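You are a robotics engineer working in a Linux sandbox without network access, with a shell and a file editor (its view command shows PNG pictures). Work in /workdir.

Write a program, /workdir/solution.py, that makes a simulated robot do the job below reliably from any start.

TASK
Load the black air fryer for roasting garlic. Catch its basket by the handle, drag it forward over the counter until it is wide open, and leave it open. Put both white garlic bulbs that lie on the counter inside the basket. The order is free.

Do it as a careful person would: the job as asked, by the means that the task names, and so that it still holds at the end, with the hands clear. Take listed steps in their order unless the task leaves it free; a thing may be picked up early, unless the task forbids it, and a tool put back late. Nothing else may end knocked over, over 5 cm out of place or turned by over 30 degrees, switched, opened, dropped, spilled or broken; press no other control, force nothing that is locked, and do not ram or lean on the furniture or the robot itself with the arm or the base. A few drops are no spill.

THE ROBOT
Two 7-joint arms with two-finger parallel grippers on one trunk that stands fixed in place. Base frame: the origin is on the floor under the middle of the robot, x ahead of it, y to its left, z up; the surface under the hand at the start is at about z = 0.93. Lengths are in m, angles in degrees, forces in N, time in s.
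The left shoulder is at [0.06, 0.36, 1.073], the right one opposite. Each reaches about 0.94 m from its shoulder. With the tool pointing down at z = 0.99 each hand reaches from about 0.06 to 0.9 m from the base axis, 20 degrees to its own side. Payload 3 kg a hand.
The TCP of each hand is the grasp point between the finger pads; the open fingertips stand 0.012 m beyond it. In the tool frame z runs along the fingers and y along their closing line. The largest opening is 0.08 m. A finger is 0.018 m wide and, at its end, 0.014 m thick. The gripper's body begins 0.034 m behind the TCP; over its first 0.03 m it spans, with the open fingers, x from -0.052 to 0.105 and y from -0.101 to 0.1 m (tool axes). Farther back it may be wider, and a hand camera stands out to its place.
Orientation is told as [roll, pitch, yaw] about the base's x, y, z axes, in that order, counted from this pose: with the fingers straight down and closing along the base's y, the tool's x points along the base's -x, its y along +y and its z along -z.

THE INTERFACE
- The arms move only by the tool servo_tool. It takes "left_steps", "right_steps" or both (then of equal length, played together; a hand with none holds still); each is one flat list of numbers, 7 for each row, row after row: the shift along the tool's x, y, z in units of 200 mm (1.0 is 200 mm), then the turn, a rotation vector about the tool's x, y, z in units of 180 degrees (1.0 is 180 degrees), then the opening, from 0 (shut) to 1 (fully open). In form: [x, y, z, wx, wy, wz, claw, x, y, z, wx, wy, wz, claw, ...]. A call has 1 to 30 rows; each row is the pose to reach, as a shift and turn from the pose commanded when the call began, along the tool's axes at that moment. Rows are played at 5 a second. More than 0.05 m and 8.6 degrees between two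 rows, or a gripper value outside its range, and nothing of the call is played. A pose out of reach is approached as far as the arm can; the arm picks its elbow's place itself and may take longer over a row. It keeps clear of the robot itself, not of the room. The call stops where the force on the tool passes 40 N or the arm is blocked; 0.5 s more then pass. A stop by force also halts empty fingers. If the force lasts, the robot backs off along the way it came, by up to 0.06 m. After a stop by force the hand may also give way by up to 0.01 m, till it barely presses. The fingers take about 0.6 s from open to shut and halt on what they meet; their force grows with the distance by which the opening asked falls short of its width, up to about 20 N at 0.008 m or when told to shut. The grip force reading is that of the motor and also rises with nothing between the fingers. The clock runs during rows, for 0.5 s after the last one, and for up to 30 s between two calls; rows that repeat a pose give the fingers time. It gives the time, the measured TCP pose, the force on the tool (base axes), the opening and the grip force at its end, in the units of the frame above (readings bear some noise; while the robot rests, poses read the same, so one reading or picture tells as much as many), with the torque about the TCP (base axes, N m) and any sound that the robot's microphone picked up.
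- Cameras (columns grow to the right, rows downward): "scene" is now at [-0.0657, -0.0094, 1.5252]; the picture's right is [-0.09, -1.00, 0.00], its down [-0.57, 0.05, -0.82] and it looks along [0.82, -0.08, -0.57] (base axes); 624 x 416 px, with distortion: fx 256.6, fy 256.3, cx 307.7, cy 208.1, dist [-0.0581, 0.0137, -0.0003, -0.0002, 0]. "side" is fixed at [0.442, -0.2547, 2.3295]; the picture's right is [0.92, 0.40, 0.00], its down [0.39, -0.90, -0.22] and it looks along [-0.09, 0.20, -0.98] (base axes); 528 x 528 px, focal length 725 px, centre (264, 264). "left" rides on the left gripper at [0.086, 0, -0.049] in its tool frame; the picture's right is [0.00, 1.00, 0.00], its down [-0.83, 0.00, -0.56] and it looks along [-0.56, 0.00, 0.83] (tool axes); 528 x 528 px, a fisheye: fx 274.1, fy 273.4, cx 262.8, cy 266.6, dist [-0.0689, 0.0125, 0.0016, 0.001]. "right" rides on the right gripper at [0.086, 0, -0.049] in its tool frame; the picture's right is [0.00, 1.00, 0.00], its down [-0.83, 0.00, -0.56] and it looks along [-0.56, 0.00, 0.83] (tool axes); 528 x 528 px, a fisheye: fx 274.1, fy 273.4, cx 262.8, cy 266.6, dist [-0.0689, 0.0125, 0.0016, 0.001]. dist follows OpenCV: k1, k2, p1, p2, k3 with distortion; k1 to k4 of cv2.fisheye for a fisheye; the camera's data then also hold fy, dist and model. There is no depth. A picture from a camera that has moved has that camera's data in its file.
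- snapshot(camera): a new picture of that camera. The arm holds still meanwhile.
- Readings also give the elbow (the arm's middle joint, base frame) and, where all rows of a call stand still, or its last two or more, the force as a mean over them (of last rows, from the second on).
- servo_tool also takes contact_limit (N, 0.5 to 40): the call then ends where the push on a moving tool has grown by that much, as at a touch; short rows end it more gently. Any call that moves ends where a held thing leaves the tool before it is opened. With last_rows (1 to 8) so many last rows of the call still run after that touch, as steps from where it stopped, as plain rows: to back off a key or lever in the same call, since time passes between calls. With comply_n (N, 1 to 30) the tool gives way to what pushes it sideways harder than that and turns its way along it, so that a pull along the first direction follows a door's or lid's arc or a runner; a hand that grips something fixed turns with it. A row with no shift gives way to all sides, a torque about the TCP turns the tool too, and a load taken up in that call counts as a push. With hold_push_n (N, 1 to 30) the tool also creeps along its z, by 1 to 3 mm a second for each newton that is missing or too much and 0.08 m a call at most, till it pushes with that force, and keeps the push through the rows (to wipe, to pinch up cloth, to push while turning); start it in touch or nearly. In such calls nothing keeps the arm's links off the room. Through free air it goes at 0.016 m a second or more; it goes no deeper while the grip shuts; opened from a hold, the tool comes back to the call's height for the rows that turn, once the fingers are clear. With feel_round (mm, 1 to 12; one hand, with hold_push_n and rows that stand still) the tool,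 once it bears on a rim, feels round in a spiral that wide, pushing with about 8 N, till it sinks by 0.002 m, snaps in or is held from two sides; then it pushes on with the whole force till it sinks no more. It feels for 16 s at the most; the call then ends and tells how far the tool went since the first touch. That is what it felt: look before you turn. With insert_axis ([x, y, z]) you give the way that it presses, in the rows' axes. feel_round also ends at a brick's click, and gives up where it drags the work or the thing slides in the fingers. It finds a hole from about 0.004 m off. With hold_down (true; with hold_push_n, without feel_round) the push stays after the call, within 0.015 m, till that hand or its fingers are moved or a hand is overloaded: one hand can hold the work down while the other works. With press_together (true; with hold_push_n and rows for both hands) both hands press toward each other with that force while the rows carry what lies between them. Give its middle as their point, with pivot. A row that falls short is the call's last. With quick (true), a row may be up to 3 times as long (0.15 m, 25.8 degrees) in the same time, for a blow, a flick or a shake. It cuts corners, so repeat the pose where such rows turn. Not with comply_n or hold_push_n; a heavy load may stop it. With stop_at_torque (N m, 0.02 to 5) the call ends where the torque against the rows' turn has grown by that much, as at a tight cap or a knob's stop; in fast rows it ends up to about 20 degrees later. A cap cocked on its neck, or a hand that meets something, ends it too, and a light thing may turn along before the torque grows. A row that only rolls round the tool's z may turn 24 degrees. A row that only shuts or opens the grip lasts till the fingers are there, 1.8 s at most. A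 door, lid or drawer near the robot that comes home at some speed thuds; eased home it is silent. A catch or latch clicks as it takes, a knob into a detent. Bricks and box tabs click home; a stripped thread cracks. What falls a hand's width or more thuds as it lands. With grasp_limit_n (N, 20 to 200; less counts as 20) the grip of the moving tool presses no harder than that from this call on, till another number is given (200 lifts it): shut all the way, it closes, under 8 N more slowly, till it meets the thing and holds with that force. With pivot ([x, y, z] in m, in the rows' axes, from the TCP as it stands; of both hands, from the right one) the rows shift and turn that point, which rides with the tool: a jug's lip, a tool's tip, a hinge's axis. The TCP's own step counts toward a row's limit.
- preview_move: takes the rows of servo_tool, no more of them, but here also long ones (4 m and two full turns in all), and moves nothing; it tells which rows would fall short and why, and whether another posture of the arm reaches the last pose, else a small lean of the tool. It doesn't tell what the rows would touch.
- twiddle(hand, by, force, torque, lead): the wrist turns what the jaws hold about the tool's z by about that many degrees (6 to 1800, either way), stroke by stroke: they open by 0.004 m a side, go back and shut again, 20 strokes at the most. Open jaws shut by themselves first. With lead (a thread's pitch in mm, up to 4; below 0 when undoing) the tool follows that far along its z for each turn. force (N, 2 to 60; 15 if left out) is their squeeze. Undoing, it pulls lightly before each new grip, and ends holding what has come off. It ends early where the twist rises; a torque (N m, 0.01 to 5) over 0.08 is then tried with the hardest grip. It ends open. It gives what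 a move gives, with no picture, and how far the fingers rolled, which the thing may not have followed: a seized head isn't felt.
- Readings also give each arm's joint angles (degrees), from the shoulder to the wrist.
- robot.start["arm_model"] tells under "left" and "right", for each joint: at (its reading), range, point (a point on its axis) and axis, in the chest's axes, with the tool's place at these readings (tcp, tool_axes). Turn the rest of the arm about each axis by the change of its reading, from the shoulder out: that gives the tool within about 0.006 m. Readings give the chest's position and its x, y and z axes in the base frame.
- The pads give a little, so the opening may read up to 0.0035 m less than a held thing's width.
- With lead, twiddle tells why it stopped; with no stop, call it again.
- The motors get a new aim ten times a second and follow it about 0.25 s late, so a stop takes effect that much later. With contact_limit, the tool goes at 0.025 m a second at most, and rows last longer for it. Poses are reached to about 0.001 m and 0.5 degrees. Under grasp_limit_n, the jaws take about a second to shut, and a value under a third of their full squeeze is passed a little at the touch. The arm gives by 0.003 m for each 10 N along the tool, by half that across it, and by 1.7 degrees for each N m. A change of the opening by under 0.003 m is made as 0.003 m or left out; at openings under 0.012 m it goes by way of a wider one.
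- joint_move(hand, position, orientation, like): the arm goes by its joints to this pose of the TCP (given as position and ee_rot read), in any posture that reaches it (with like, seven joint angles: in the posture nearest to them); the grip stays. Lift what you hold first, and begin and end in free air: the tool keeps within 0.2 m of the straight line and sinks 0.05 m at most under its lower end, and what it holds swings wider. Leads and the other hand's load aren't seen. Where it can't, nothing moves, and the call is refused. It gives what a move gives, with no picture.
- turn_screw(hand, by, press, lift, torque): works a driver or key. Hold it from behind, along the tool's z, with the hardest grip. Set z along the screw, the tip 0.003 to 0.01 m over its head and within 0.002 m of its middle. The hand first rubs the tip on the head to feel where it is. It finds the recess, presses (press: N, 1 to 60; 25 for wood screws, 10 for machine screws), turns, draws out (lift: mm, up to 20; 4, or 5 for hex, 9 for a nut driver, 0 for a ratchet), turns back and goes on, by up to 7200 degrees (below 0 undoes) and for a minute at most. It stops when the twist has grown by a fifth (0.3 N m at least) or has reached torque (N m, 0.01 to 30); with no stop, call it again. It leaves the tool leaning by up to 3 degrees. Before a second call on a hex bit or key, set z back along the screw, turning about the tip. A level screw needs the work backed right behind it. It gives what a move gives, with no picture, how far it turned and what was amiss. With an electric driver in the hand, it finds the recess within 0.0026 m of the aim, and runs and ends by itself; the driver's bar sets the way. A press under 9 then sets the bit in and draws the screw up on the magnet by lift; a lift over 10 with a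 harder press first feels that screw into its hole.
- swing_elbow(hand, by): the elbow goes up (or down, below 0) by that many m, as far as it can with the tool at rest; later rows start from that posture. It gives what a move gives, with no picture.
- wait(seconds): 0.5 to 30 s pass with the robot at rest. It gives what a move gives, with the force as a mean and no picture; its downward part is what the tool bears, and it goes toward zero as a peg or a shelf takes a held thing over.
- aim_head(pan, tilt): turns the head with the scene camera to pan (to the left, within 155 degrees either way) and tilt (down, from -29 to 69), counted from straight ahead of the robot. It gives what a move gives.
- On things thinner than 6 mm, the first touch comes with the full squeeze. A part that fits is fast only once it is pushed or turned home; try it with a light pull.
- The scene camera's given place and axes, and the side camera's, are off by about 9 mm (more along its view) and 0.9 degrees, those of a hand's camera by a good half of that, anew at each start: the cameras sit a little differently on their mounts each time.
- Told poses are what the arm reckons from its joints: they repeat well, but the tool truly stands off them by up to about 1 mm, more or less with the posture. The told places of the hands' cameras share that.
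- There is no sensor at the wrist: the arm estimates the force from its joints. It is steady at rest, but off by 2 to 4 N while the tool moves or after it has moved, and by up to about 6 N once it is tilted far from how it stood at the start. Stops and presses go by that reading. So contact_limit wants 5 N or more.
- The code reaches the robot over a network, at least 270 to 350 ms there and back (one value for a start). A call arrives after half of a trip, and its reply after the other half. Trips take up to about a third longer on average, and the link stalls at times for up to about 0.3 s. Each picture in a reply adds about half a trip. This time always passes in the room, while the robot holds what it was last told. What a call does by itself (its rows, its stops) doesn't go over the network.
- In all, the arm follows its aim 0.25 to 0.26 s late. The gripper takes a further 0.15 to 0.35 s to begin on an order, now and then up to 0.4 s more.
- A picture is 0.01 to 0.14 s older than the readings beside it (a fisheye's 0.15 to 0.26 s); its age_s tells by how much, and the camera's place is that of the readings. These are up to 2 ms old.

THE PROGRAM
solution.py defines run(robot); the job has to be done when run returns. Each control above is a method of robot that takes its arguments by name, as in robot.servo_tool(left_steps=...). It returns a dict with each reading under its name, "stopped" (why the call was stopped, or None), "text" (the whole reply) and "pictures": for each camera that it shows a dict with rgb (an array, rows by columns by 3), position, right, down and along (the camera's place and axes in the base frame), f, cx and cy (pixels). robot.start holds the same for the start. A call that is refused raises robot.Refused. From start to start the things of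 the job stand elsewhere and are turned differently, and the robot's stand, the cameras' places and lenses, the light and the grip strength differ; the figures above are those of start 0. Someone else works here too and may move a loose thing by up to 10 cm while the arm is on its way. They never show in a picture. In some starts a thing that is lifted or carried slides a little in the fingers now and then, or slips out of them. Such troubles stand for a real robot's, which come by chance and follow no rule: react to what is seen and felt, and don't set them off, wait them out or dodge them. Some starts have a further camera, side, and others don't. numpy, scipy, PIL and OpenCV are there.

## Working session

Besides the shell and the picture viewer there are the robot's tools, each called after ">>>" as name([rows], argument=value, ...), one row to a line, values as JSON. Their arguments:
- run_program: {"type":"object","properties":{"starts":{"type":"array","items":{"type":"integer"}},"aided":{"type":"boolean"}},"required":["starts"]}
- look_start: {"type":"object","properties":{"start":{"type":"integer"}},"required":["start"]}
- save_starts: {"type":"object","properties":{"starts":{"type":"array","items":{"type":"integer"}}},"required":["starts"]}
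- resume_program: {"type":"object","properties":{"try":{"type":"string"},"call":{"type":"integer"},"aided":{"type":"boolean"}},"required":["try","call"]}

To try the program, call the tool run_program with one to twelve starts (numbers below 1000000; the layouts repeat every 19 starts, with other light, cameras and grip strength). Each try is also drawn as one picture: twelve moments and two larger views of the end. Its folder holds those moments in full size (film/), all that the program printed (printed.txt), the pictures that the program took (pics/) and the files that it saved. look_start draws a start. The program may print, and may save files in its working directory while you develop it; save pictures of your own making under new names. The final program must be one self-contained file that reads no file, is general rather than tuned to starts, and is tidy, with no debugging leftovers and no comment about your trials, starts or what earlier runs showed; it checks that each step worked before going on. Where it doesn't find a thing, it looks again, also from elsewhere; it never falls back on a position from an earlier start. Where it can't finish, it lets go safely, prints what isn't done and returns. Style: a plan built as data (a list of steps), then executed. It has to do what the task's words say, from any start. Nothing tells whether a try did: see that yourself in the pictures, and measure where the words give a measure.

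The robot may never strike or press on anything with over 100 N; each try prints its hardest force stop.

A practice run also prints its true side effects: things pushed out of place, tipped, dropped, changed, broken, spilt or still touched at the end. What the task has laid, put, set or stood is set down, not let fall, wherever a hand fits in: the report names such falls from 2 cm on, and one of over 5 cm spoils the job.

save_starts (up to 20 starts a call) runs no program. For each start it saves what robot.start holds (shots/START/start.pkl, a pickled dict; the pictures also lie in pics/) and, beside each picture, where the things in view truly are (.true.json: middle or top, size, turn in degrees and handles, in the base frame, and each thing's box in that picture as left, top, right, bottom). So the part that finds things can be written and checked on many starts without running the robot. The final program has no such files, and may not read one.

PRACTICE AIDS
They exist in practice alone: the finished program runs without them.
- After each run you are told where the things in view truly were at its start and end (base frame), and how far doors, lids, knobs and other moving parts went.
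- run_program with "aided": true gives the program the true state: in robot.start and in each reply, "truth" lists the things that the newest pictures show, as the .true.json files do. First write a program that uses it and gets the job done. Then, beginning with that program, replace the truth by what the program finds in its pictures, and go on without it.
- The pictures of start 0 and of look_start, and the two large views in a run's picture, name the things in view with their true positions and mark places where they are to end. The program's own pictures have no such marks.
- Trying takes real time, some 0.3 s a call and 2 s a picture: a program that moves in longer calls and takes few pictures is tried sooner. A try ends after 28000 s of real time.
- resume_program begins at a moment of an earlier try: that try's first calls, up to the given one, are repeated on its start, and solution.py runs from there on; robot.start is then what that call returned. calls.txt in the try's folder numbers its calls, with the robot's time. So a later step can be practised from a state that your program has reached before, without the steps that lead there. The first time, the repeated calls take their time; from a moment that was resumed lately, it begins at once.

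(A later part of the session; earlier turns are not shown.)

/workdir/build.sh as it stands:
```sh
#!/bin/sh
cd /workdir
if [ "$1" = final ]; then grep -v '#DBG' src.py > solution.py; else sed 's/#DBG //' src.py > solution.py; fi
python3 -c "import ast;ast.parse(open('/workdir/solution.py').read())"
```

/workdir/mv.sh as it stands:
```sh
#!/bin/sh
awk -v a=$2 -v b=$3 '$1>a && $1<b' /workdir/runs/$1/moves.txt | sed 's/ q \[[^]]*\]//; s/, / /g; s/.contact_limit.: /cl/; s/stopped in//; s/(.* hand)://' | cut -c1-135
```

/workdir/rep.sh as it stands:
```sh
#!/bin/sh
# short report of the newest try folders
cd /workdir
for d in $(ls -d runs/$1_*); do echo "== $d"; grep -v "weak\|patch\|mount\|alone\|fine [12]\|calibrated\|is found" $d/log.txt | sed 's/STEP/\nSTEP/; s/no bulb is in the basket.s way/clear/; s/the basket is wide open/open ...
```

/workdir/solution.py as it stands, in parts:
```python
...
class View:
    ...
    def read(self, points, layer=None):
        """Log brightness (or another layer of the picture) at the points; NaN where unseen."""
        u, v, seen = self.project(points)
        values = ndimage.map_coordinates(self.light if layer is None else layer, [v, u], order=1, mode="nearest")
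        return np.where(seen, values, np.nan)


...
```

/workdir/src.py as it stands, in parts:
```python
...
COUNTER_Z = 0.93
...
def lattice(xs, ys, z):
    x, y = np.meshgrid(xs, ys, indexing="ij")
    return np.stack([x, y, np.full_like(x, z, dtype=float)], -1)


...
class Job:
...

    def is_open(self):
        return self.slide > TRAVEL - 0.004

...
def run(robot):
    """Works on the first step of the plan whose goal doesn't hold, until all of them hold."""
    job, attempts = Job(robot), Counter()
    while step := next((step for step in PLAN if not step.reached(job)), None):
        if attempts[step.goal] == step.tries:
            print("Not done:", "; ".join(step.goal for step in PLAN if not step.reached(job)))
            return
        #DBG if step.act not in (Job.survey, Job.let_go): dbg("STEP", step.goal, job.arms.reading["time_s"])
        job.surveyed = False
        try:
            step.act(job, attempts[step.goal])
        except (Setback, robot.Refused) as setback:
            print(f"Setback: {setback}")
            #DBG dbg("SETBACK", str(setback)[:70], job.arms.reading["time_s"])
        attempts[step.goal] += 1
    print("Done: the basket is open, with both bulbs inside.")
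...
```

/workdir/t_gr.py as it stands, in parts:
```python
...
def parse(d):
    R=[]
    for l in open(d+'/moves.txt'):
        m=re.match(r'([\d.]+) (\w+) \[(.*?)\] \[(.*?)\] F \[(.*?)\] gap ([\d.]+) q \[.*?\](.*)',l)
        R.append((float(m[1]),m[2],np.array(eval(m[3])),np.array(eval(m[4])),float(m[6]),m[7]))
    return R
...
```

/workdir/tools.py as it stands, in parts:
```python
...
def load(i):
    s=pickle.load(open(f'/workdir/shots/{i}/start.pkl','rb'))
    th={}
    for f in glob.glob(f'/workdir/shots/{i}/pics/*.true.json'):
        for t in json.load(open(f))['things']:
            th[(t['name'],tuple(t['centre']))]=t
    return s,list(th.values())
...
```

>>> run_program(starts=[200,201,202])

```text
start 200: the program ran to its end; ended at 327 s after 129 calls; force stops 0; side effects: none; picture: runs/016_start200/film.png
truly, at the start (base frame, m): air fryer basket middle [0.667, 0.1, 1.018], slid to 0.0 (shut 0.0, open 0.195); garlic bulb middle [0.37, -0.098, 0.957], turned 3.0 degrees; garlic bulb middle [0.497, -0.202, 0.957], turned -90.0 degrees; air fryer temperature dial middle [0.598, 0.145, 1.16], turned to 0.0 degrees (shut 0.0, open 270.0); air fryer timer dial middle [0.598, 0.055, 1.16], turned to 0.0 degrees (shut 0.0, open 270.0); rice cooker lid middle [0.683, -0.28, 1.145], turned -90.0 degrees; microwave time dial middle [0.502, 0.392, 1.087], turned to -0.0 degrees (shut 0.0, open 330.0); rice cooker heat dial middle [0.553, -0.28, 0.982], turned to 210.0 degrees (shut 210.0, open 0.0); rice cooker middle [0.683, -0.28, 1.025], turned -90.0 degrees; microwave start button middle [0.512, 0.37, 0.979], slid to -0.0 (shut 0.0, open 0.002); microwave stop button middle [0.512, 0.414, 0.979], slid to -0.0 (shut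 0.0, open 0.002); air fryer plug middle [0.938, 0.285, 1.2], turned -90.0 degrees; air fryer cord middle [0.902, 0.28, 1.021]
truly, at the end (base frame, m): air fryer basket middle [0.473, 0.1, 1.018], slid to 0.1948 (shut 0.0, open 0.195); garlic bulb middle [0.622, 0.1, 0.989], turned 2.0 degrees; air fryer basket inside top [0.55, 0.1, 0.962], turned -90.0 degrees; garlic bulb middle [0.549, 0.101, 0.989], turned -92.0 degrees; microwave time dial middle [0.502, 0.392, 1.087], turned to -0.0 degrees (shut 0.0, open 330.0); empanada middle [0.396, -0.556, 0.941], turned 90.0 degrees; microwave stop button middle [0.512, 0.414, 0.979], slid to -0.0 (shut 0.0, open 0.002); microwave door middle [0.528, 0.636, 1.081], turned to 0.0 degrees (shut 0.0, open 100.0); microwave start button middle [0.512, 0.37, 0.979], slid to -0.0 (shut 0.0, open 0.002); bread roll middle [0.38, 0.68, 0.953]; rice cooker heat dial middle [0.553, -0.28, 0.982], turned to 210.0 degrees (shut 210.0, open 0.0); rice cooker lid middle [0.683, -0.28, 1.145], turned -90.0 degrees; air fryer temperature dial middle [0.598, 0.145, 1.16], turned to 0.0 degrees (shut 0.0, open 270.0)
truly, parts that move: air fryer basket slides from 0 (shut) to 195 (open) mm: 0 at the start, 0 to 195 on the way, 194.8 at the end; air fryer temperature dial turns from 0 (shut) to 270 (open) degrees: 0 at the start, 0 to 0 on the way, 0 at the end; air fryer timer dial turns from 0 (shut) to 270 (open) degrees: 0 at the start, 0 to 0 on the way, 0 at the end; microwave time dial turns from 0 (shut) to 330 (open) degrees: -0 at the start, -0 to -0 on the way, -0 at the end; rice cooker heat dial turns from 210 (shut) to 0 (open) degrees: 210 at the start, 210 to 210 on the way, 210 at the end; microwave start button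 slides from 0 (shut) to 2 (open) mm: -0 at the start, -0 to -0 on the way, -0 at the end; microwave stop button slides from 0 (shut) to 2 (open) mm: -0 at the start, -0 to -0 on the way, -0 at the end; microwave door turns from 0 (shut) to 100 (open) degrees: 0 at the start, 0 to 0 on the way, 0 at the end
Done: the basket is open, with both bulbs inside.

start 201: the program ran to its end; ended at 300 s after 115 calls; force stops 0; side effects: none; picture: runs/016_start201/film.png
truly, at the start (base frame, m): air fryer basket middle [0.717, 0.05, 1.018], slid to 0.0 (shut 0.0, open 0.195); garlic bulb middle [0.435, -0.181, 0.957], turned -171.0 degrees; garlic bulb middle [0.383, -0.353, 0.957], turned -49.0 degrees; air fryer temperature dial middle [0.648, 0.095, 1.16], turned to 0.0 degrees (shut 0.0, open 270.0); air fryer timer dial middle [0.648, 0.005, 1.16], turned to 0.0 degrees (shut 0.0, open 270.0); rice cooker lid middle [0.733, -0.33, 1.145], turned -90.0 degrees; rice cooker heat dial middle [0.603, -0.33, 0.982], turned to 210.0 degrees (shut 210.0, open 0.0); microwave time dial middle [0.553, 0.342, 1.087], turned to -0.0 degrees (shut 0.0, open 330.0); rice cooker middle [0.733, -0.33, 1.025], turned -90.0 degrees; microwave start button middle [0.562, 0.319, 0.979], slid to -0.0 (shut 0.0, open 0.002); microwave stop button middle [0.562, 0.363, 0.979], slid to -0.0 (shut 0.0, open 0.002); empanada middle [0.445, -0.6, 0.941], turned 90.0 degrees
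truly, at the end (base frame, m): air fryer basket middle [0.523, 0.05, 1.018], slid to 0.1944 (shut 0.0, open 0.195); garlic bulb middle [0.671, 0.049, 0.989], turned 135.0 degrees; air fryer basket inside top [0.6, 0.05, 0.962], turned -90.0 degrees; garlic bulb middle [0.612, 0.05, 0.989], turned -50.0 degrees; microwave time dial middle [0.553, 0.342, 1.087], turned to -0.0 degrees (shut 0.0, open 330.0); microwave door middle [0.578, 0.586, 1.081], turned to 0.0 degrees (shut 0.0, open 100.0); bread roll middle [0.43, 0.63, 0.953]; empanada middle [0.445, -0.6, 0.941], turned 90.0 degrees; microwave stop button middle [0.562, 0.363, 0.979], slid to -0.0 (shut 0.0, open 0.002); microwave start button middle [0.562, 0.319, 0.979], slid to -0.0 (shut 0.0, open 0.002); rice cooker heat dial middle [0.603, -0.33, 0.982], turned to 210.0 degrees (shut 210.0, open 0.0); bread roll middle [0.44, 0.74, 0.953]
truly, parts that move: air fryer basket slides from 0 (shut) to 195 (open) mm: 0 at the start, 0 to 194.9 on the way, 194.4 at the end; air fryer temperature dial turns from 0 (shut) to 270 (open) degrees: 0 at the start, 0 to 0 on the way, 0 at the end; air fryer timer dial turns from 0 (shut) to 270 (open) degrees: 0 at the start, 0 to 0 on the way, 0 at the end; rice cooker heat dial turns from 210 (shut) to 0 (open) degrees: 210 at the start, 210 to 210 on the way, 210 at the end; microwave time dial turns from 0 (shut) to 330 (open) degrees: -0 at the start, -0 to -0 on the way, -0 at the end; microwave start button slides from 0 (shut) to 2 (open) mm: -0 at the start, -0 to -0 on the way, -0 at the end; microwave stop button slides from 0 (shut) to 2 (open) mm: -0 at the start, -0 to -0 on the way, -0 at the end; microwave door turns from 0 (shut) to 100 (open)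 degrees: 0 at the start, 0 to 0 on the way, 0 at the end
Done: the basket is open, with both bulbs inside.

start 202: the program ran to its end; ended at 313 s after 131 calls; force stops 0; side effects: none; picture: runs/016_start202/film.png
truly, at the start (base frame, m): air fryer basket middle [0.667, 0.0, 1.018], slid to 0.0 (shut 0.0, open 0.195); garlic bulb middle [0.369, 0.265, 0.957], turned -18.0 degrees; garlic bulb middle [0.451, -0.126, 0.957], turned 108.0 degrees; microwave time dial middle [0.503, 0.292, 1.087], turned to -0.0 degrees (shut 0.0, open 330.0); rice cooker lid middle [0.683, -0.38, 1.145], turned -90.0 degrees; air fryer timer dial middle [0.598, -0.045, 1.16], turned to 0.0 degrees (shut 0.0, open 270.0); rice cooker middle [0.683, -0.38, 1.025], turned -90.0 degrees; rice cooker heat dial middle [0.553, -0.38, 0.982], turned to 210.0 degrees (shut 210.0, open 0.0); air fryer temperature dial middle [0.598, 0.045, 1.16], turned to 0.0 degrees (shut 0.0, open 270.0); microwave start button middle [0.512, 0.27, 0.979], slid to -0.0 (shut 0.0, open 0.002); microwave stop button middle [0.512, 0.314, 0.979], slid to -0.0 (shut 0.0, open 0.002); rice cooker plug middle [0.938, -0.23, 1.13], turned -90.0 degrees; rice cooker cord middle [0.876, -0.266, 0.972]; microwave door middle [0.528, 0.536, 1.081], turned to 0.0 degrees (shut 0.0, open 100.0); empanada middle [0.455, -0.5, 0.941], turned 90.0 degrees; tin of sweetcorn middle [0.739, -0.158, 1.538], turned -67.0 degrees
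truly, at the end (base frame, m): air fryer basket middle [0.473, 0.0, 1.018], slid to 0.1949 (shut 0.0, open 0.195); garlic bulb middle [0.562, 0.0, 0.989], turned -19.0 degrees; air fryer basket inside top [0.55, 0.0, 0.962], turned -90.0 degrees; garlic bulb middle [0.623, 0.0, 0.989], turned 112.0 degrees; microwave door middle [0.528, 0.536, 1.081], turned to 0.0 degrees (shut 0.0, open 100.0); microwave time dial middle [0.503, 0.292, 1.087], turned to -0.0 degrees (shut 0.0, open 330.0); bread roll middle [0.38, 0.58, 0.953]; empanada middle [0.455, -0.5, 0.941], turned 90.0 degrees; microwave stop button middle [0.512, 0.314, 0.979], slid to -0.0 (shut 0.0, open 0.002); rice cooker heat dial middle [0.553, -0.38, 0.982], turned to 210.0 degrees (shut 210.0, open 0.0); microwave start button middle [0.512, 0.27, 0.979], slid to -0.0 (shut 0.0, open 0.002); bread roll middle [0.39, 0.69, 0.953]; rice cooker lid middle [0.683, -0.38, 1.145], turned -90.0 degrees; rice cooker middle [0.683, -0.38, 1.025], turned -90.0 degrees
truly, parts that move: air fryer basket slides from 0 (shut) to 195 (open) mm: 0 at the start, 0 to 195 on the way, 194.9 at the end; microwave time dial turns from 0 (shut) to 330 (open) degrees: -0 at the start, -0 to -0 on the way, -0 at the end; air fryer timer dial turns from 0 (shut) to 270 (open) degrees: 0 at the start, 0 to 0 on the way, 0 at the end; rice cooker heat dial turns from 210 (shut) to 0 (open) degrees: 210 at the start, 210 to 210 on the way, 210 at the end; air fryer temperature dial turns from 0 (shut) to 270 (open) degrees: 0 at the start, 0 to 0 on the way, 0 at the end; microwave start button slides from 0 (shut) to 2 (open) mm: -0 at the start, -0 to -0 on the way, -0 at the end; microwave stop button slides from 0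 (shut) to 2 (open) mm: -0 at the start, -0 to -0 on the way, -0 at the end; microwave door turns from 0 (shut) to 100 (open) degrees: 0 at the start, 0 to 0 on the way, 0 at the end
Done: the basket is open, with both bulbs inside.
```

```bash
cd /workdir && ./rep.sh 016; for r in 200 201 202; do echo == $r; awk '$5+0<1.0 && $3 ~ /^\[0\.[56]/' runs/016_start$r/moves.txt | sed 's/ q \[[^]]*\]//; s/, / /g; s/.contact_limit.: /cl/; s/stopped in//; s/(.* hand)://' | cut -c1-150 | head -16; done
```

```text
== runs/016_start200
 rough [0.535 0.1 0. ] 1.02 0.46| fine 4 [542.8 101.3 -0.3] 0.68| slide -0.001| loose [[-0.043, -0.304], [-0.172, -0.2]]
STEP clear 62.4| grasp right 0.0 -15 [-0.172 -0.2 ] [[0.169 0.19 0.103]]| slide -0.001| loose [[-0.043, -0.304], [-0.152, -0.251]]
STEP open 105.6| pulled 0.1958 True y 0.0997| slide 0.193| loose [[-0.043, -0.303], [-0.152, -0.249]]
STEP one 144.8| grasp right 0.0 -15 [-0.152 -0.249] [[0.027 0.158 0.069]]| inside [[0.082, 0.0009, 0.979]]| slide 0.193| loose [[-0.043, -0.303]]
STEP both 236.6| grasp right 2.5 -25 [-0.043 -0.303] [[0.066 0.048 0.168]]| inside [[0.0815, 0.0009, 0.979], [0.007, 0.0015, 0.979]]| slide 0.193| loose []|

== runs/016_start201
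 rough [0.58 0.05 0. ] 1.03 0.46| fine 4 [592.3 51.6 -0.7] 0.64| slide 0.004| loose [[-0.156, -0.235], [-0.207, -0.407]]
STEP open 64.4| pulled 0.1951 True y 0.05| slide 0.192| loose [[-0.156, -0.233], [-0.207, -0.406]]
STEP one 107.0| grasp right 0.0 -15 [-0.156 -0.233] [[0.021 0.181 0.061]]| grasp right 2.3 -25 [-0.063 -0.196] [[0.023 0.054 0.099]]| inside [[0.082, 0.0014, 0.979]]| slide 0.192| loose [[-0.207, -0.406]]
STEP both 222.3| grasp right 0.2 0 [-0.207 -0.406] [[0.184 0.179 0.083]]| inside [[0.019, 0.0011, 0.979], [0.083, 0.0024, 0.979]]| slide 0.192| loose []|

== runs/016_start202
 rough [0.53 0. 0. ] 1.0 0.47| fine 4 [542.4 1.4 -0.5] 0.67| slide 0.006| loose [[-0.177, 0.261], [-0.091, -0.128]]
STEP clear 61.4| grasp right 0.0 -15 [-0.091 -0.128] [[0.065 0.125 0.187]]| grasp right 0.0 -15 [-0.163 -0.168] [[0.146 0.196 0.135]]| slide 0.005| loose [[-0.177, 0.261], [-0.151, -0.251]]
STEP open 111.3| pulled 0.1942 True y 0.0003| slide 0.193| loose [[-0.177, 0.262], [-0.151, -0.25]]
STEP one 148.4| grasp right 0.0 -15 [-0.151 -0.25 ] [[0.028 0.162 0.12 ]]| inside [[0.082, 0.0012, 0.979]]| slide 0.193| loose [[-0.177, 0.262]]
STEP both 238.8| grasp left 0.2 0 [-0.177 0.262] [[0.043 0.099 0.164]]| inside [[0.0195, -0.0009, 0.979], [0.083, -0.0008, 0.979]]| slide 0.193| loose []|

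== 200
187.1 right [0.5787 0.1 0.9856] [-0.1 -15.2 -0.3] F [-0.5 -1.2 0.2] gap 0.0514 {cl6}  row 16  the force on the tool changed by as much as was asked; t
191.1 right [0.5789 0.0998 0.9856] [-0.1 -15.2 -0.3] F [-0.5 -1.5 0.1] gap 0.0754 grip 
195.7 right [0.556 0.0991 0.9854] [-0.1 -0.1 -0.5] F [-1.5 0.4 1.0] gap 0.0754 {cl10} 
197.7 right [0.5561 0.0991 0.9853] [-0.1 0.0 -0.5] F [-1.4 0.5 1.0] gap 0.0418 grip 
202.6 right [0.5859 0.0995 0.9873] [0.2 -15.1 -0.1] F [-1.4 0.3 0.2] gap 0.0418 {cl10} 
204.8 right [0.5863 0.0997 0.9877] [0.2 -15.1 -0.1] F [-1.1 -0.6 -0.1] gap 0.0748 grip 
206.5 right [0.572 0.0997 0.9875] [0.2 -14.2 -0.6] F [-1.5 -0.5 1.9] gap 0.0748 {cl10} 
209.0 right [0.5722 0.0995 0.9875] [0.2 -14.1 -0.6] F [-1.5 -0.4 1.7] gap 0.0136 grip 
210.7 right [0.5867 0.0999 0.9884] [-0.3 -14.6 -0.5] F [-3.2 0.2 1.3] gap 0.0136 {cl10} 
212.9 right [0.5869 0.0996 0.9884] [-0.3 -14.7 -0.1] F [-3.5 0.5 0.8] gap 0.075 grip 
297.1 right [0.5612 0.0996 0.988] [0.0 -4.7 -0.6] F [-2.2 2.2 3.0] gap 0.0516 {cl6}  row 26  the force on the tool changed by as much as was asked; th
301.0 right [0.5615 0.0996 0.9881] [0.0 -4.2 -0.6] F [-2.8 1.9 2.1] gap 0.0746 grip 
== 201
140.7 right [0.5224 -0.1458 0.9529] [0.4 -24.7 60.2] F [1.4 -0.7 1.8] gap 0.0796 {cl10} 
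143.1 right [0.5227 -0.1456 0.9533] [0.4 -24.7 60.2] F [1.1 -0.5 1.5] gap 0.0521 grip 
172.9 right [0.6294 0.0497 0.9869] [0.1 -15.3 -0.6] F [0.1 -1.2 0.3] gap 0.0521 {cl6}  row 17  the force on the tool changed by as much as was asked; 
177.0 right [0.6286 0.0496 0.9869] [0.1 -14.9 -0.5] F [0.4 -1.4 0.1] gap 0.0751 grip 
181.4 right [0.6059 0.05 0.9853] [-0.1 -0.1 -0.8] F [2.3 0.1 -0.6] gap 0.0751 {cl10} 
183.6 right [0.606 0.0499 0.9852] [-0.1 -0.1 -0.8] F [2.3 -0.1 -0.7] gap 0.0462 grip 
188.4 right [0.6365 0.0491 0.9876] [0.1 -14.8 -0.8] F [-0.5 0.1 -0.4] gap 0.0462 {cl10} 
190.6 right [0.6364 0.049 0.9876] [0.1 -14.9 -0.8] F [-0.6 0.2 0.0] gap 0.0752 grip 
192.3 right [0.6209 0.0497 0.988] [0.2 -14.4 -0.9] F [0.8 0.1 0.3] gap 0.0752 {cl10} 
195.0 right [0.621 0.0497 0.9878] [0.1 -14.4 -0.9] F [0.8 0.1 0.2] gap 0.0143 grip 
196.6 right [0.6363 0.0496 0.9879] [-0.4 -14.9 -0.7] F [-0.8 0.2 0.5] gap 0.0143 {cl10} 
199.2 right [0.6362 0.0497 0.9882] [-0.4 -14.9 -0.6] F [-0.2 -0.2 0.3] gap 0.0749 grip 
270.7 right [0.611 0.0504 0.9866] [0.1 -4.5 -0.7] F [1.3 -0.9 0.5] gap 0.0519 {cl6}  row 27  the force on the tool changed by as much as was asked; th
274.6 right [0.6112 0.0502 0.9865] [0.1 -4.0 -0.8] F [1.5 -0.8 -0.1] gap 0.0749 grip 
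== 202
190.7 right [0.5785 -0.0005 0.985] [-0.1 -15.0 -0.5] F [1.5 -0.2 1.1] gap 0.0484 {cl6}  row 17  the force on the tool changed by as much as was asked;
194.7 right [0.5785 -0.0005 0.985] [-0.1 -15.0 -0.5] F [1.7 -0.2 0.9] gap 0.0752 grip 
199.2 right [0.5558 0.0003 0.9849] [-0.1 0.0 -0.8] F [3.1 0.0 0.4] gap 0.0752 {cl10} 
201.3 right [0.5557 0.0003 0.9848] [-0.1 0.0 -0.8] F [3.2 0.0 0.4] gap 0.0384 grip 
206.2 right [0.5865 0.0003 0.9878] [0.3 -14.8 -0.5] F [0.7 -0.1 0.2] gap 0.0384 {cl10} 
208.4 right [0.5868 0.0002 0.9879] [0.4 -14.8 -0.5] F [0.9 -0.3 0.4] gap 0.0752 grip 
210.1 right [0.5706 -0.0001 0.9883] [-0.1 -14.4 -0.3] F [1.9 0.3 -0.7] gap 0.0752 {cl10} 
212.4 right [0.5707 -0.0004 0.988] [-0.1 -14.3 -0.4] F [1.7 0.2 -0.6] gap 0.014 grip 
214.0 right [0.5867 0.0004 0.9882] [-0.2 -14.8 -0.8] F [0.8 0.4 -1.0] gap 0.014 {cl10} 
216.5 right [0.5866 0.0003 0.9881] [-0.2 -14.8 -0.8] F [0.9 0.4 -0.9] gap 0.0752 grip 
284.4 left [0.5615 0.0 0.9865] [0.0 -4.7 -0.4] F [0.6 -0.3 -1.2] gap 0.0492 {cl6}  row 26  the force on the tool changed by as much as was asked; the 
288.4 left [0.5615 0.0 0.9865] [0.0 -4.7 -0.4] F [0.6 -0.4 -0.7] gap 0.0752 grip 
```

View /workdir/runs/016_start201/film.png

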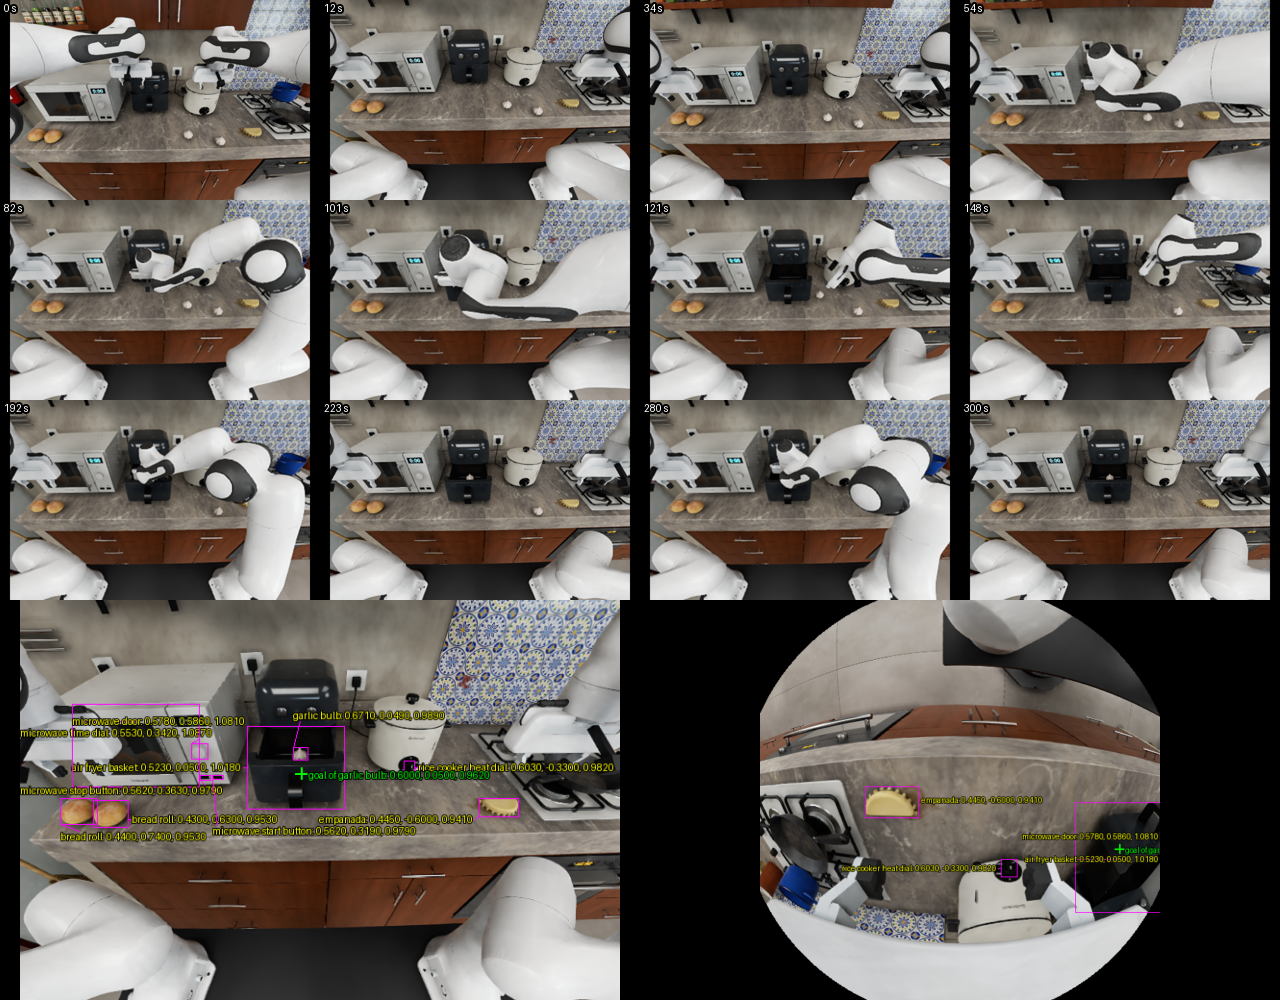

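```bash
cd /workdir && grep -rl "basket inside" --include=*.json . 2>/dev/null | head -3; f=$(grep -rl "basket inside" --include=*.json . 2>/dev/null | head -1); [ -n "$f" ] && python3 -c "
import json,sys
d=json.load(open('$f'))
print(json.dumps(d)[:2500])"; ls runs/016_start201 runs/016_start201/pics | head -60; ls shots | head
```

```text
runs/016_start201:
calls.txt
film
film.png
log.txt
map.png
moves.txt
pics
printed.txt
solution.py

runs/016_start201/pics:
000_left.json
000_left.png
000_right.json
000_right.png
000_scene.json
000_scene.png
000_side.json
000_side.png
006_scene.json
006_scene.png
008_left.json
008_left.png
009_right.json
009_right.png
012_left.json
012_left.png
013_right.json
013_right.png
015_left.json
015_left.png
016_right.json
016_right.png
022_scene.json
022_scene.png
024_left.json
024_left.png
027_left.json
027_left.png
032_right.json
032_right.png
034_right.json
034_right.png
038_scene.json
038_scene.png
042_right.json
042_right.png
057_scene.json
057_scene.png
061_right.json
061_right.png
073_right.json
073_right.png
108_right.json
108_right.png
113_scene.json
113_scene.png
117_right.json
117_right.png
0
1
10
11
12
13
14
15
16
17
```

```bash
cd /workdir && grep -n -i "basket\|inside" model.py lib0.py old_sol.py | head -30; python3 -c "
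import json,glob
f=sorted(glob.glob('shots/0/pics/*scene.true.json'))[0]
d=json.load(open(f))
for t in (d if isinstance(d,list) else d.get('things',d)):
    s=json.dumps(t)
    if 'basket' in s or 'garlic' in s: print(s)
"; ls runs/016_start201/pics | tail -8
```

```text
old_sol.py:1:"""Load the air fryer: draw its basket wide open and set both garlic bulbs down inside it."""
old_sol.py:223:TRAVEL, HANDLE_Z, HANDLE_WIDTH, BASKET_FLOOR = 0.195, 1.036, 0.036, 0.962
old_sol.py:227:# The hand only just fits between the open basket's panel and the dials: (x, z, pitch) of the TCP.
old_sol.py:257:        """How far the points are from the fryer with its basket drawn out by slide."""
old_sol.py:324:    """How far the basket is drawn out, by the outline of its front panel."""
old_sol.py:367:            inside, outside = bulb_rings(view, centres, scales)
old_sol.py:368:            centre = centres[np.tanh(np.nan_to_num(inside - outside) / 0.3).mean(1).argmax()]
old_sol.py:474:        self.loose, self.inside = [], []
old_sol.py:585:    def look_inside(self, hand):
old_sol.py:586:        """Counts the bulbs in the open basket; the hand has to be over it."""
old_sol.py:589:        bulbs = find_bulbs(self.look(hand), self.fryer.to_base([0.01, 0, 0]), (0.13, 0.13), BASKET_FLOOR)
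old_sol.py:590:        self.inside = [bulb for bulb in self.fryer.to_local(np.reshape(bulbs, (-1, 3))) if np.abs(bulb[:2]).max() < 0.1]
old_sol.py:591:        dbg("  inside", np.round(self.inside, 4).tolist())
old_sol.py:595:        """Sees how far the basket is out and where the bulbs are; looks from elsewhere for missing ones."""
old_sol.py:606:        if self.is_open() and len(self.loose) + len(self.inside) != 2:
old_sol.py:608:            self.look_inside("left")
old_sol.py:611:            if len(self.loose) + len(self.inside) < 2:
old_sol.py:648:        """Whether the basket would run into this bulb, or leave the hand too little room to take it."""
old_sol.py:655:        """A pose that sets the held bulb down on bare counter, where it is easily taken with the basket open."""
old_sol.py:725:    def set_in_basket(self, hand):
old_sol.py:726:        """Takes the held bulb down into the basket and lets go of it on the floor.
old_sol.py:728:        far_is_free = all(apart(bulb, [FAR_LANDING[-1][0], 0]) > 2 * BULB_R + 0.005 for bulb in self.inside)
old_sol.py:741:                    if not self.inside:
old_sol.py:752:        raise Setback("the hand does not get into the basket")
old_sol.py:754:    def slide_basket(self, goal):
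old_sol.py:755:        """Catches the basket by its handle and moves it along its runners to an end stop."""
old_sol.py:763:            raise Setback("a bulb lies in the basket's way")
old_sol.py:786:        """Sets aside a bulb that is in the basket's way, after shutting the basket if it hinders that."""
old_sol.py:789:            return self.slide_basket(0.0)
old_sol.py:795:    def open_basket(self, attempt):
{"name": "air fryer basket", "centre": [0.617, 0.05, 1.018], "handles": [[0.492, 0.05, 1.036]], "moves": "slides", "axis": [-1.0, 0.0, 0.0], "now": 0.0, "shut_open": [0.0, 0.195], "box": [224, 199, 314, 254]}
{"name": "garlic bulb", "centre": [0.38, 0.289, 0.957], "size": [0.054, 0.054, 0.054], "yaw": 109.0, "tilt": 0, "foot_top_z": [0.93, 0.984], "box": [171, 291, 193, 312]}
{"name": "garlic bulb", "centre": [0.396, -0.314, 0.957], "size": [0.054, 0.054, 0.054], "yaw": -4.0, "tilt": 0, "foot_top_z": [0.93, 0.984], "box": [390, 272, 410, 290]}
113_scene.json
113_scene.png
117_right.json
117_right.png
141_right.json
141_right.png
146_scene.json
146_scene.png
```

```bash
cd /workdir && python3 -c "
import cv2,numpy as np
a=cv2.imread('runs/016_start201/pics/141_right.png');b=cv2.imread('runs/016_start201/pics/146_scene.png')
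a=(255*(a/255.)**0.6).astype(np.uint8)
b=cv2.resize(b[110:260,210:360],(528,528),interpolation=cv2.INTER_CUBIC);b=(255*(b/255.)**0.6).astype(np.uint8)
cv2.imwrite('v/in201.png',np.hstack([a,b]))"
```

```text
(no output)
```

View /workdir/v/in201.png

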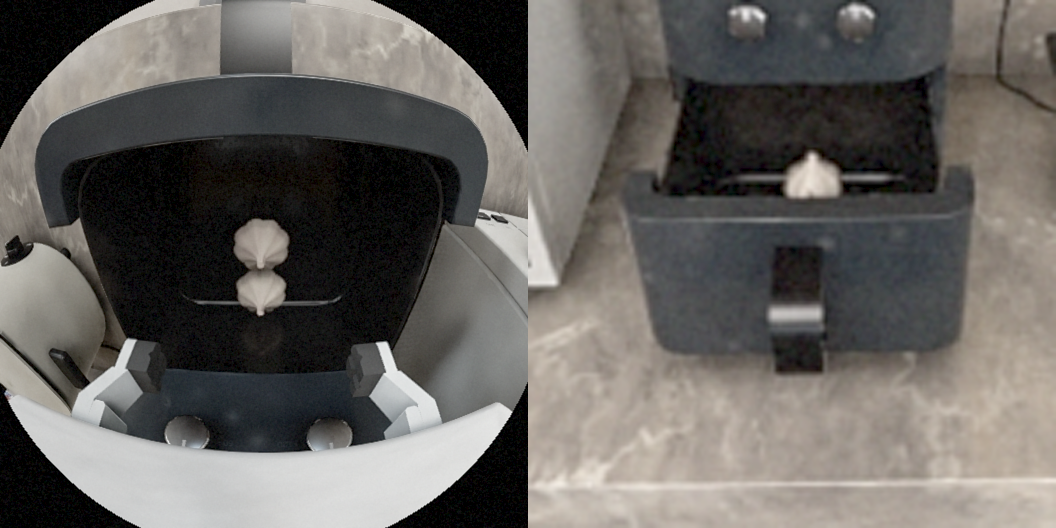

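```bash
cd /workdir && ./build.sh final && awk 'length>120{print FILENAME":"FNR": "length": "$0}' solution.py; python3 -m pyflakes solution.py 2>&1 | head; python3 - <<'E'
import ast,re
src=open('/workdir/solution.py').read()
t=ast.parse(src)
names=[n.name for n in ast.walk(t) if isinstance(n,(ast.FunctionDef,ast.ClassDef))]
names+=[x.id for n in t.body if isinstance(n,ast.Assign) for tg in n.targets for x in ast.walk(tg) if isinstance(x,ast.Name)]
print([n for n in names if len(re.findall(r'\b'+n+r'\b',src))<2])
print(len(src.splitlines()))
E
grep -n "#" solution.py
```

```text
solution.py:192: 124:             if not (0 < m < 2 * reach and 0 < n < 2 * reach and fit[m, n] >= max(0.6, fit[m - 1:m + 2, n - 1:n + 2].max())):
solution.py:396: 121:         local = lattice(np.arange(self.CORNER[0], 0.12, self.CELL), np.arange(self.CORNER[1], 0.8, self.CELL), COUNTER_Z)
python3.13: No module named pyflakes
[]
864
28:# ---------------------------------------------------------------- poses and arms
92:                self.reading = self.robot.wait(seconds=1)  # fingers that lost their load take a moment to shut
122:# ---------------------------------------------------------------- cameras
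151:            seen &= (b < 0.24) | ((b < 0.68) & (np.abs(a) < 0.29))  # the open gripper hides the rest
225:# ---------------------------------------------------------------- the fryer
226:# Its frame has the origin on the floor under the shut handle, and x pointing into the fryer.
232:# The hand only just fits between the open basket's panel and the dials: (x, z, pitch) of the TCP.
240:# Two shoves move a bulb on from the far landing, to leave room at the near one: the way back with
241:# open fingers, and the gap to which they close behind the bulb for the way forward to SHOVE_END.
335:# ---------------------------------------------------------------- the garlic and its surroundings
376:            if own < min(others, 0.35) + 0.12 or np.nanmedian(core - around) > 1.2:  # black has no hue to go by
414:        tall = ndimage.grey_closing(tall, (1, 41))  # no hand fits into a narrow gap
427:# Balls (x, y, z, radius in the tool's frame) that cover the open hand, its camera and the last link.
434:# Room wanted from the fryer, from tall things (which jut out over their footprint) and from low things.
459:# ---------------------------------------------------------------- the job
485:    # -- getting about
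542:    # -- finding things
623:    # -- choosing grasps
673:    # -- handling
750:                    self.arms.grip(hand, BASKET_GAP)  # in case the fingers have pinched the bulb
787:            # The grip centres the hand on the handle, which tells its place better than the cameras do.
791:            for force in (10, 30):  # stiff runners can feel like the end stop
```

```bash
cd /workdir && python3 - <<'E'
s=open('src.py').read()
def rep(a,b):
    global s
    assert s.count(a)==1,a
    s=s.replace(a,b)
rep('''            if not (0 < m < 2 * reach and 0 < n < 2 * reach and fit[m, n] >= max(0.6, fit[m - 1:m + 2, n - 1:n + 2].max())):
''','''            if {m, n} & {0, 2 * reach} or fit[m, n] < max(0.6, fit[m - 1:m + 2, n - 1:n + 2].max()):
''')
rep('''        local = lattice(np.arange(self.CORNER[0], 0.12, self.CELL), np.arange(self.CORNER[1], 0.8, self.CELL), COUNTER_Z)
''','''        local = lattice(*(np.arange(low, high, self.CELL) for low, high in zip(self.CORNER, (0.12, 0.8))), COUNTER_Z)
''')
rep('''    """Works on the first step of the plan whose goal doesn't hold, until all of them hold."""
''','''    """Works on the first step of the plan whose goal doesn't hold, until all of them hold.
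    The steps that free and empty the hands come before all handling, so it has let go before it gives up."""
''')
rep('''    def is_open(self):
''','''    def is_open(self):
''')
open('src.py','w').write(s)
E
./build.sh final && awk 'length>120{print FILENAME":"FNR": "length}' solution.py; ./build.sh
```

```text
(no output)
```

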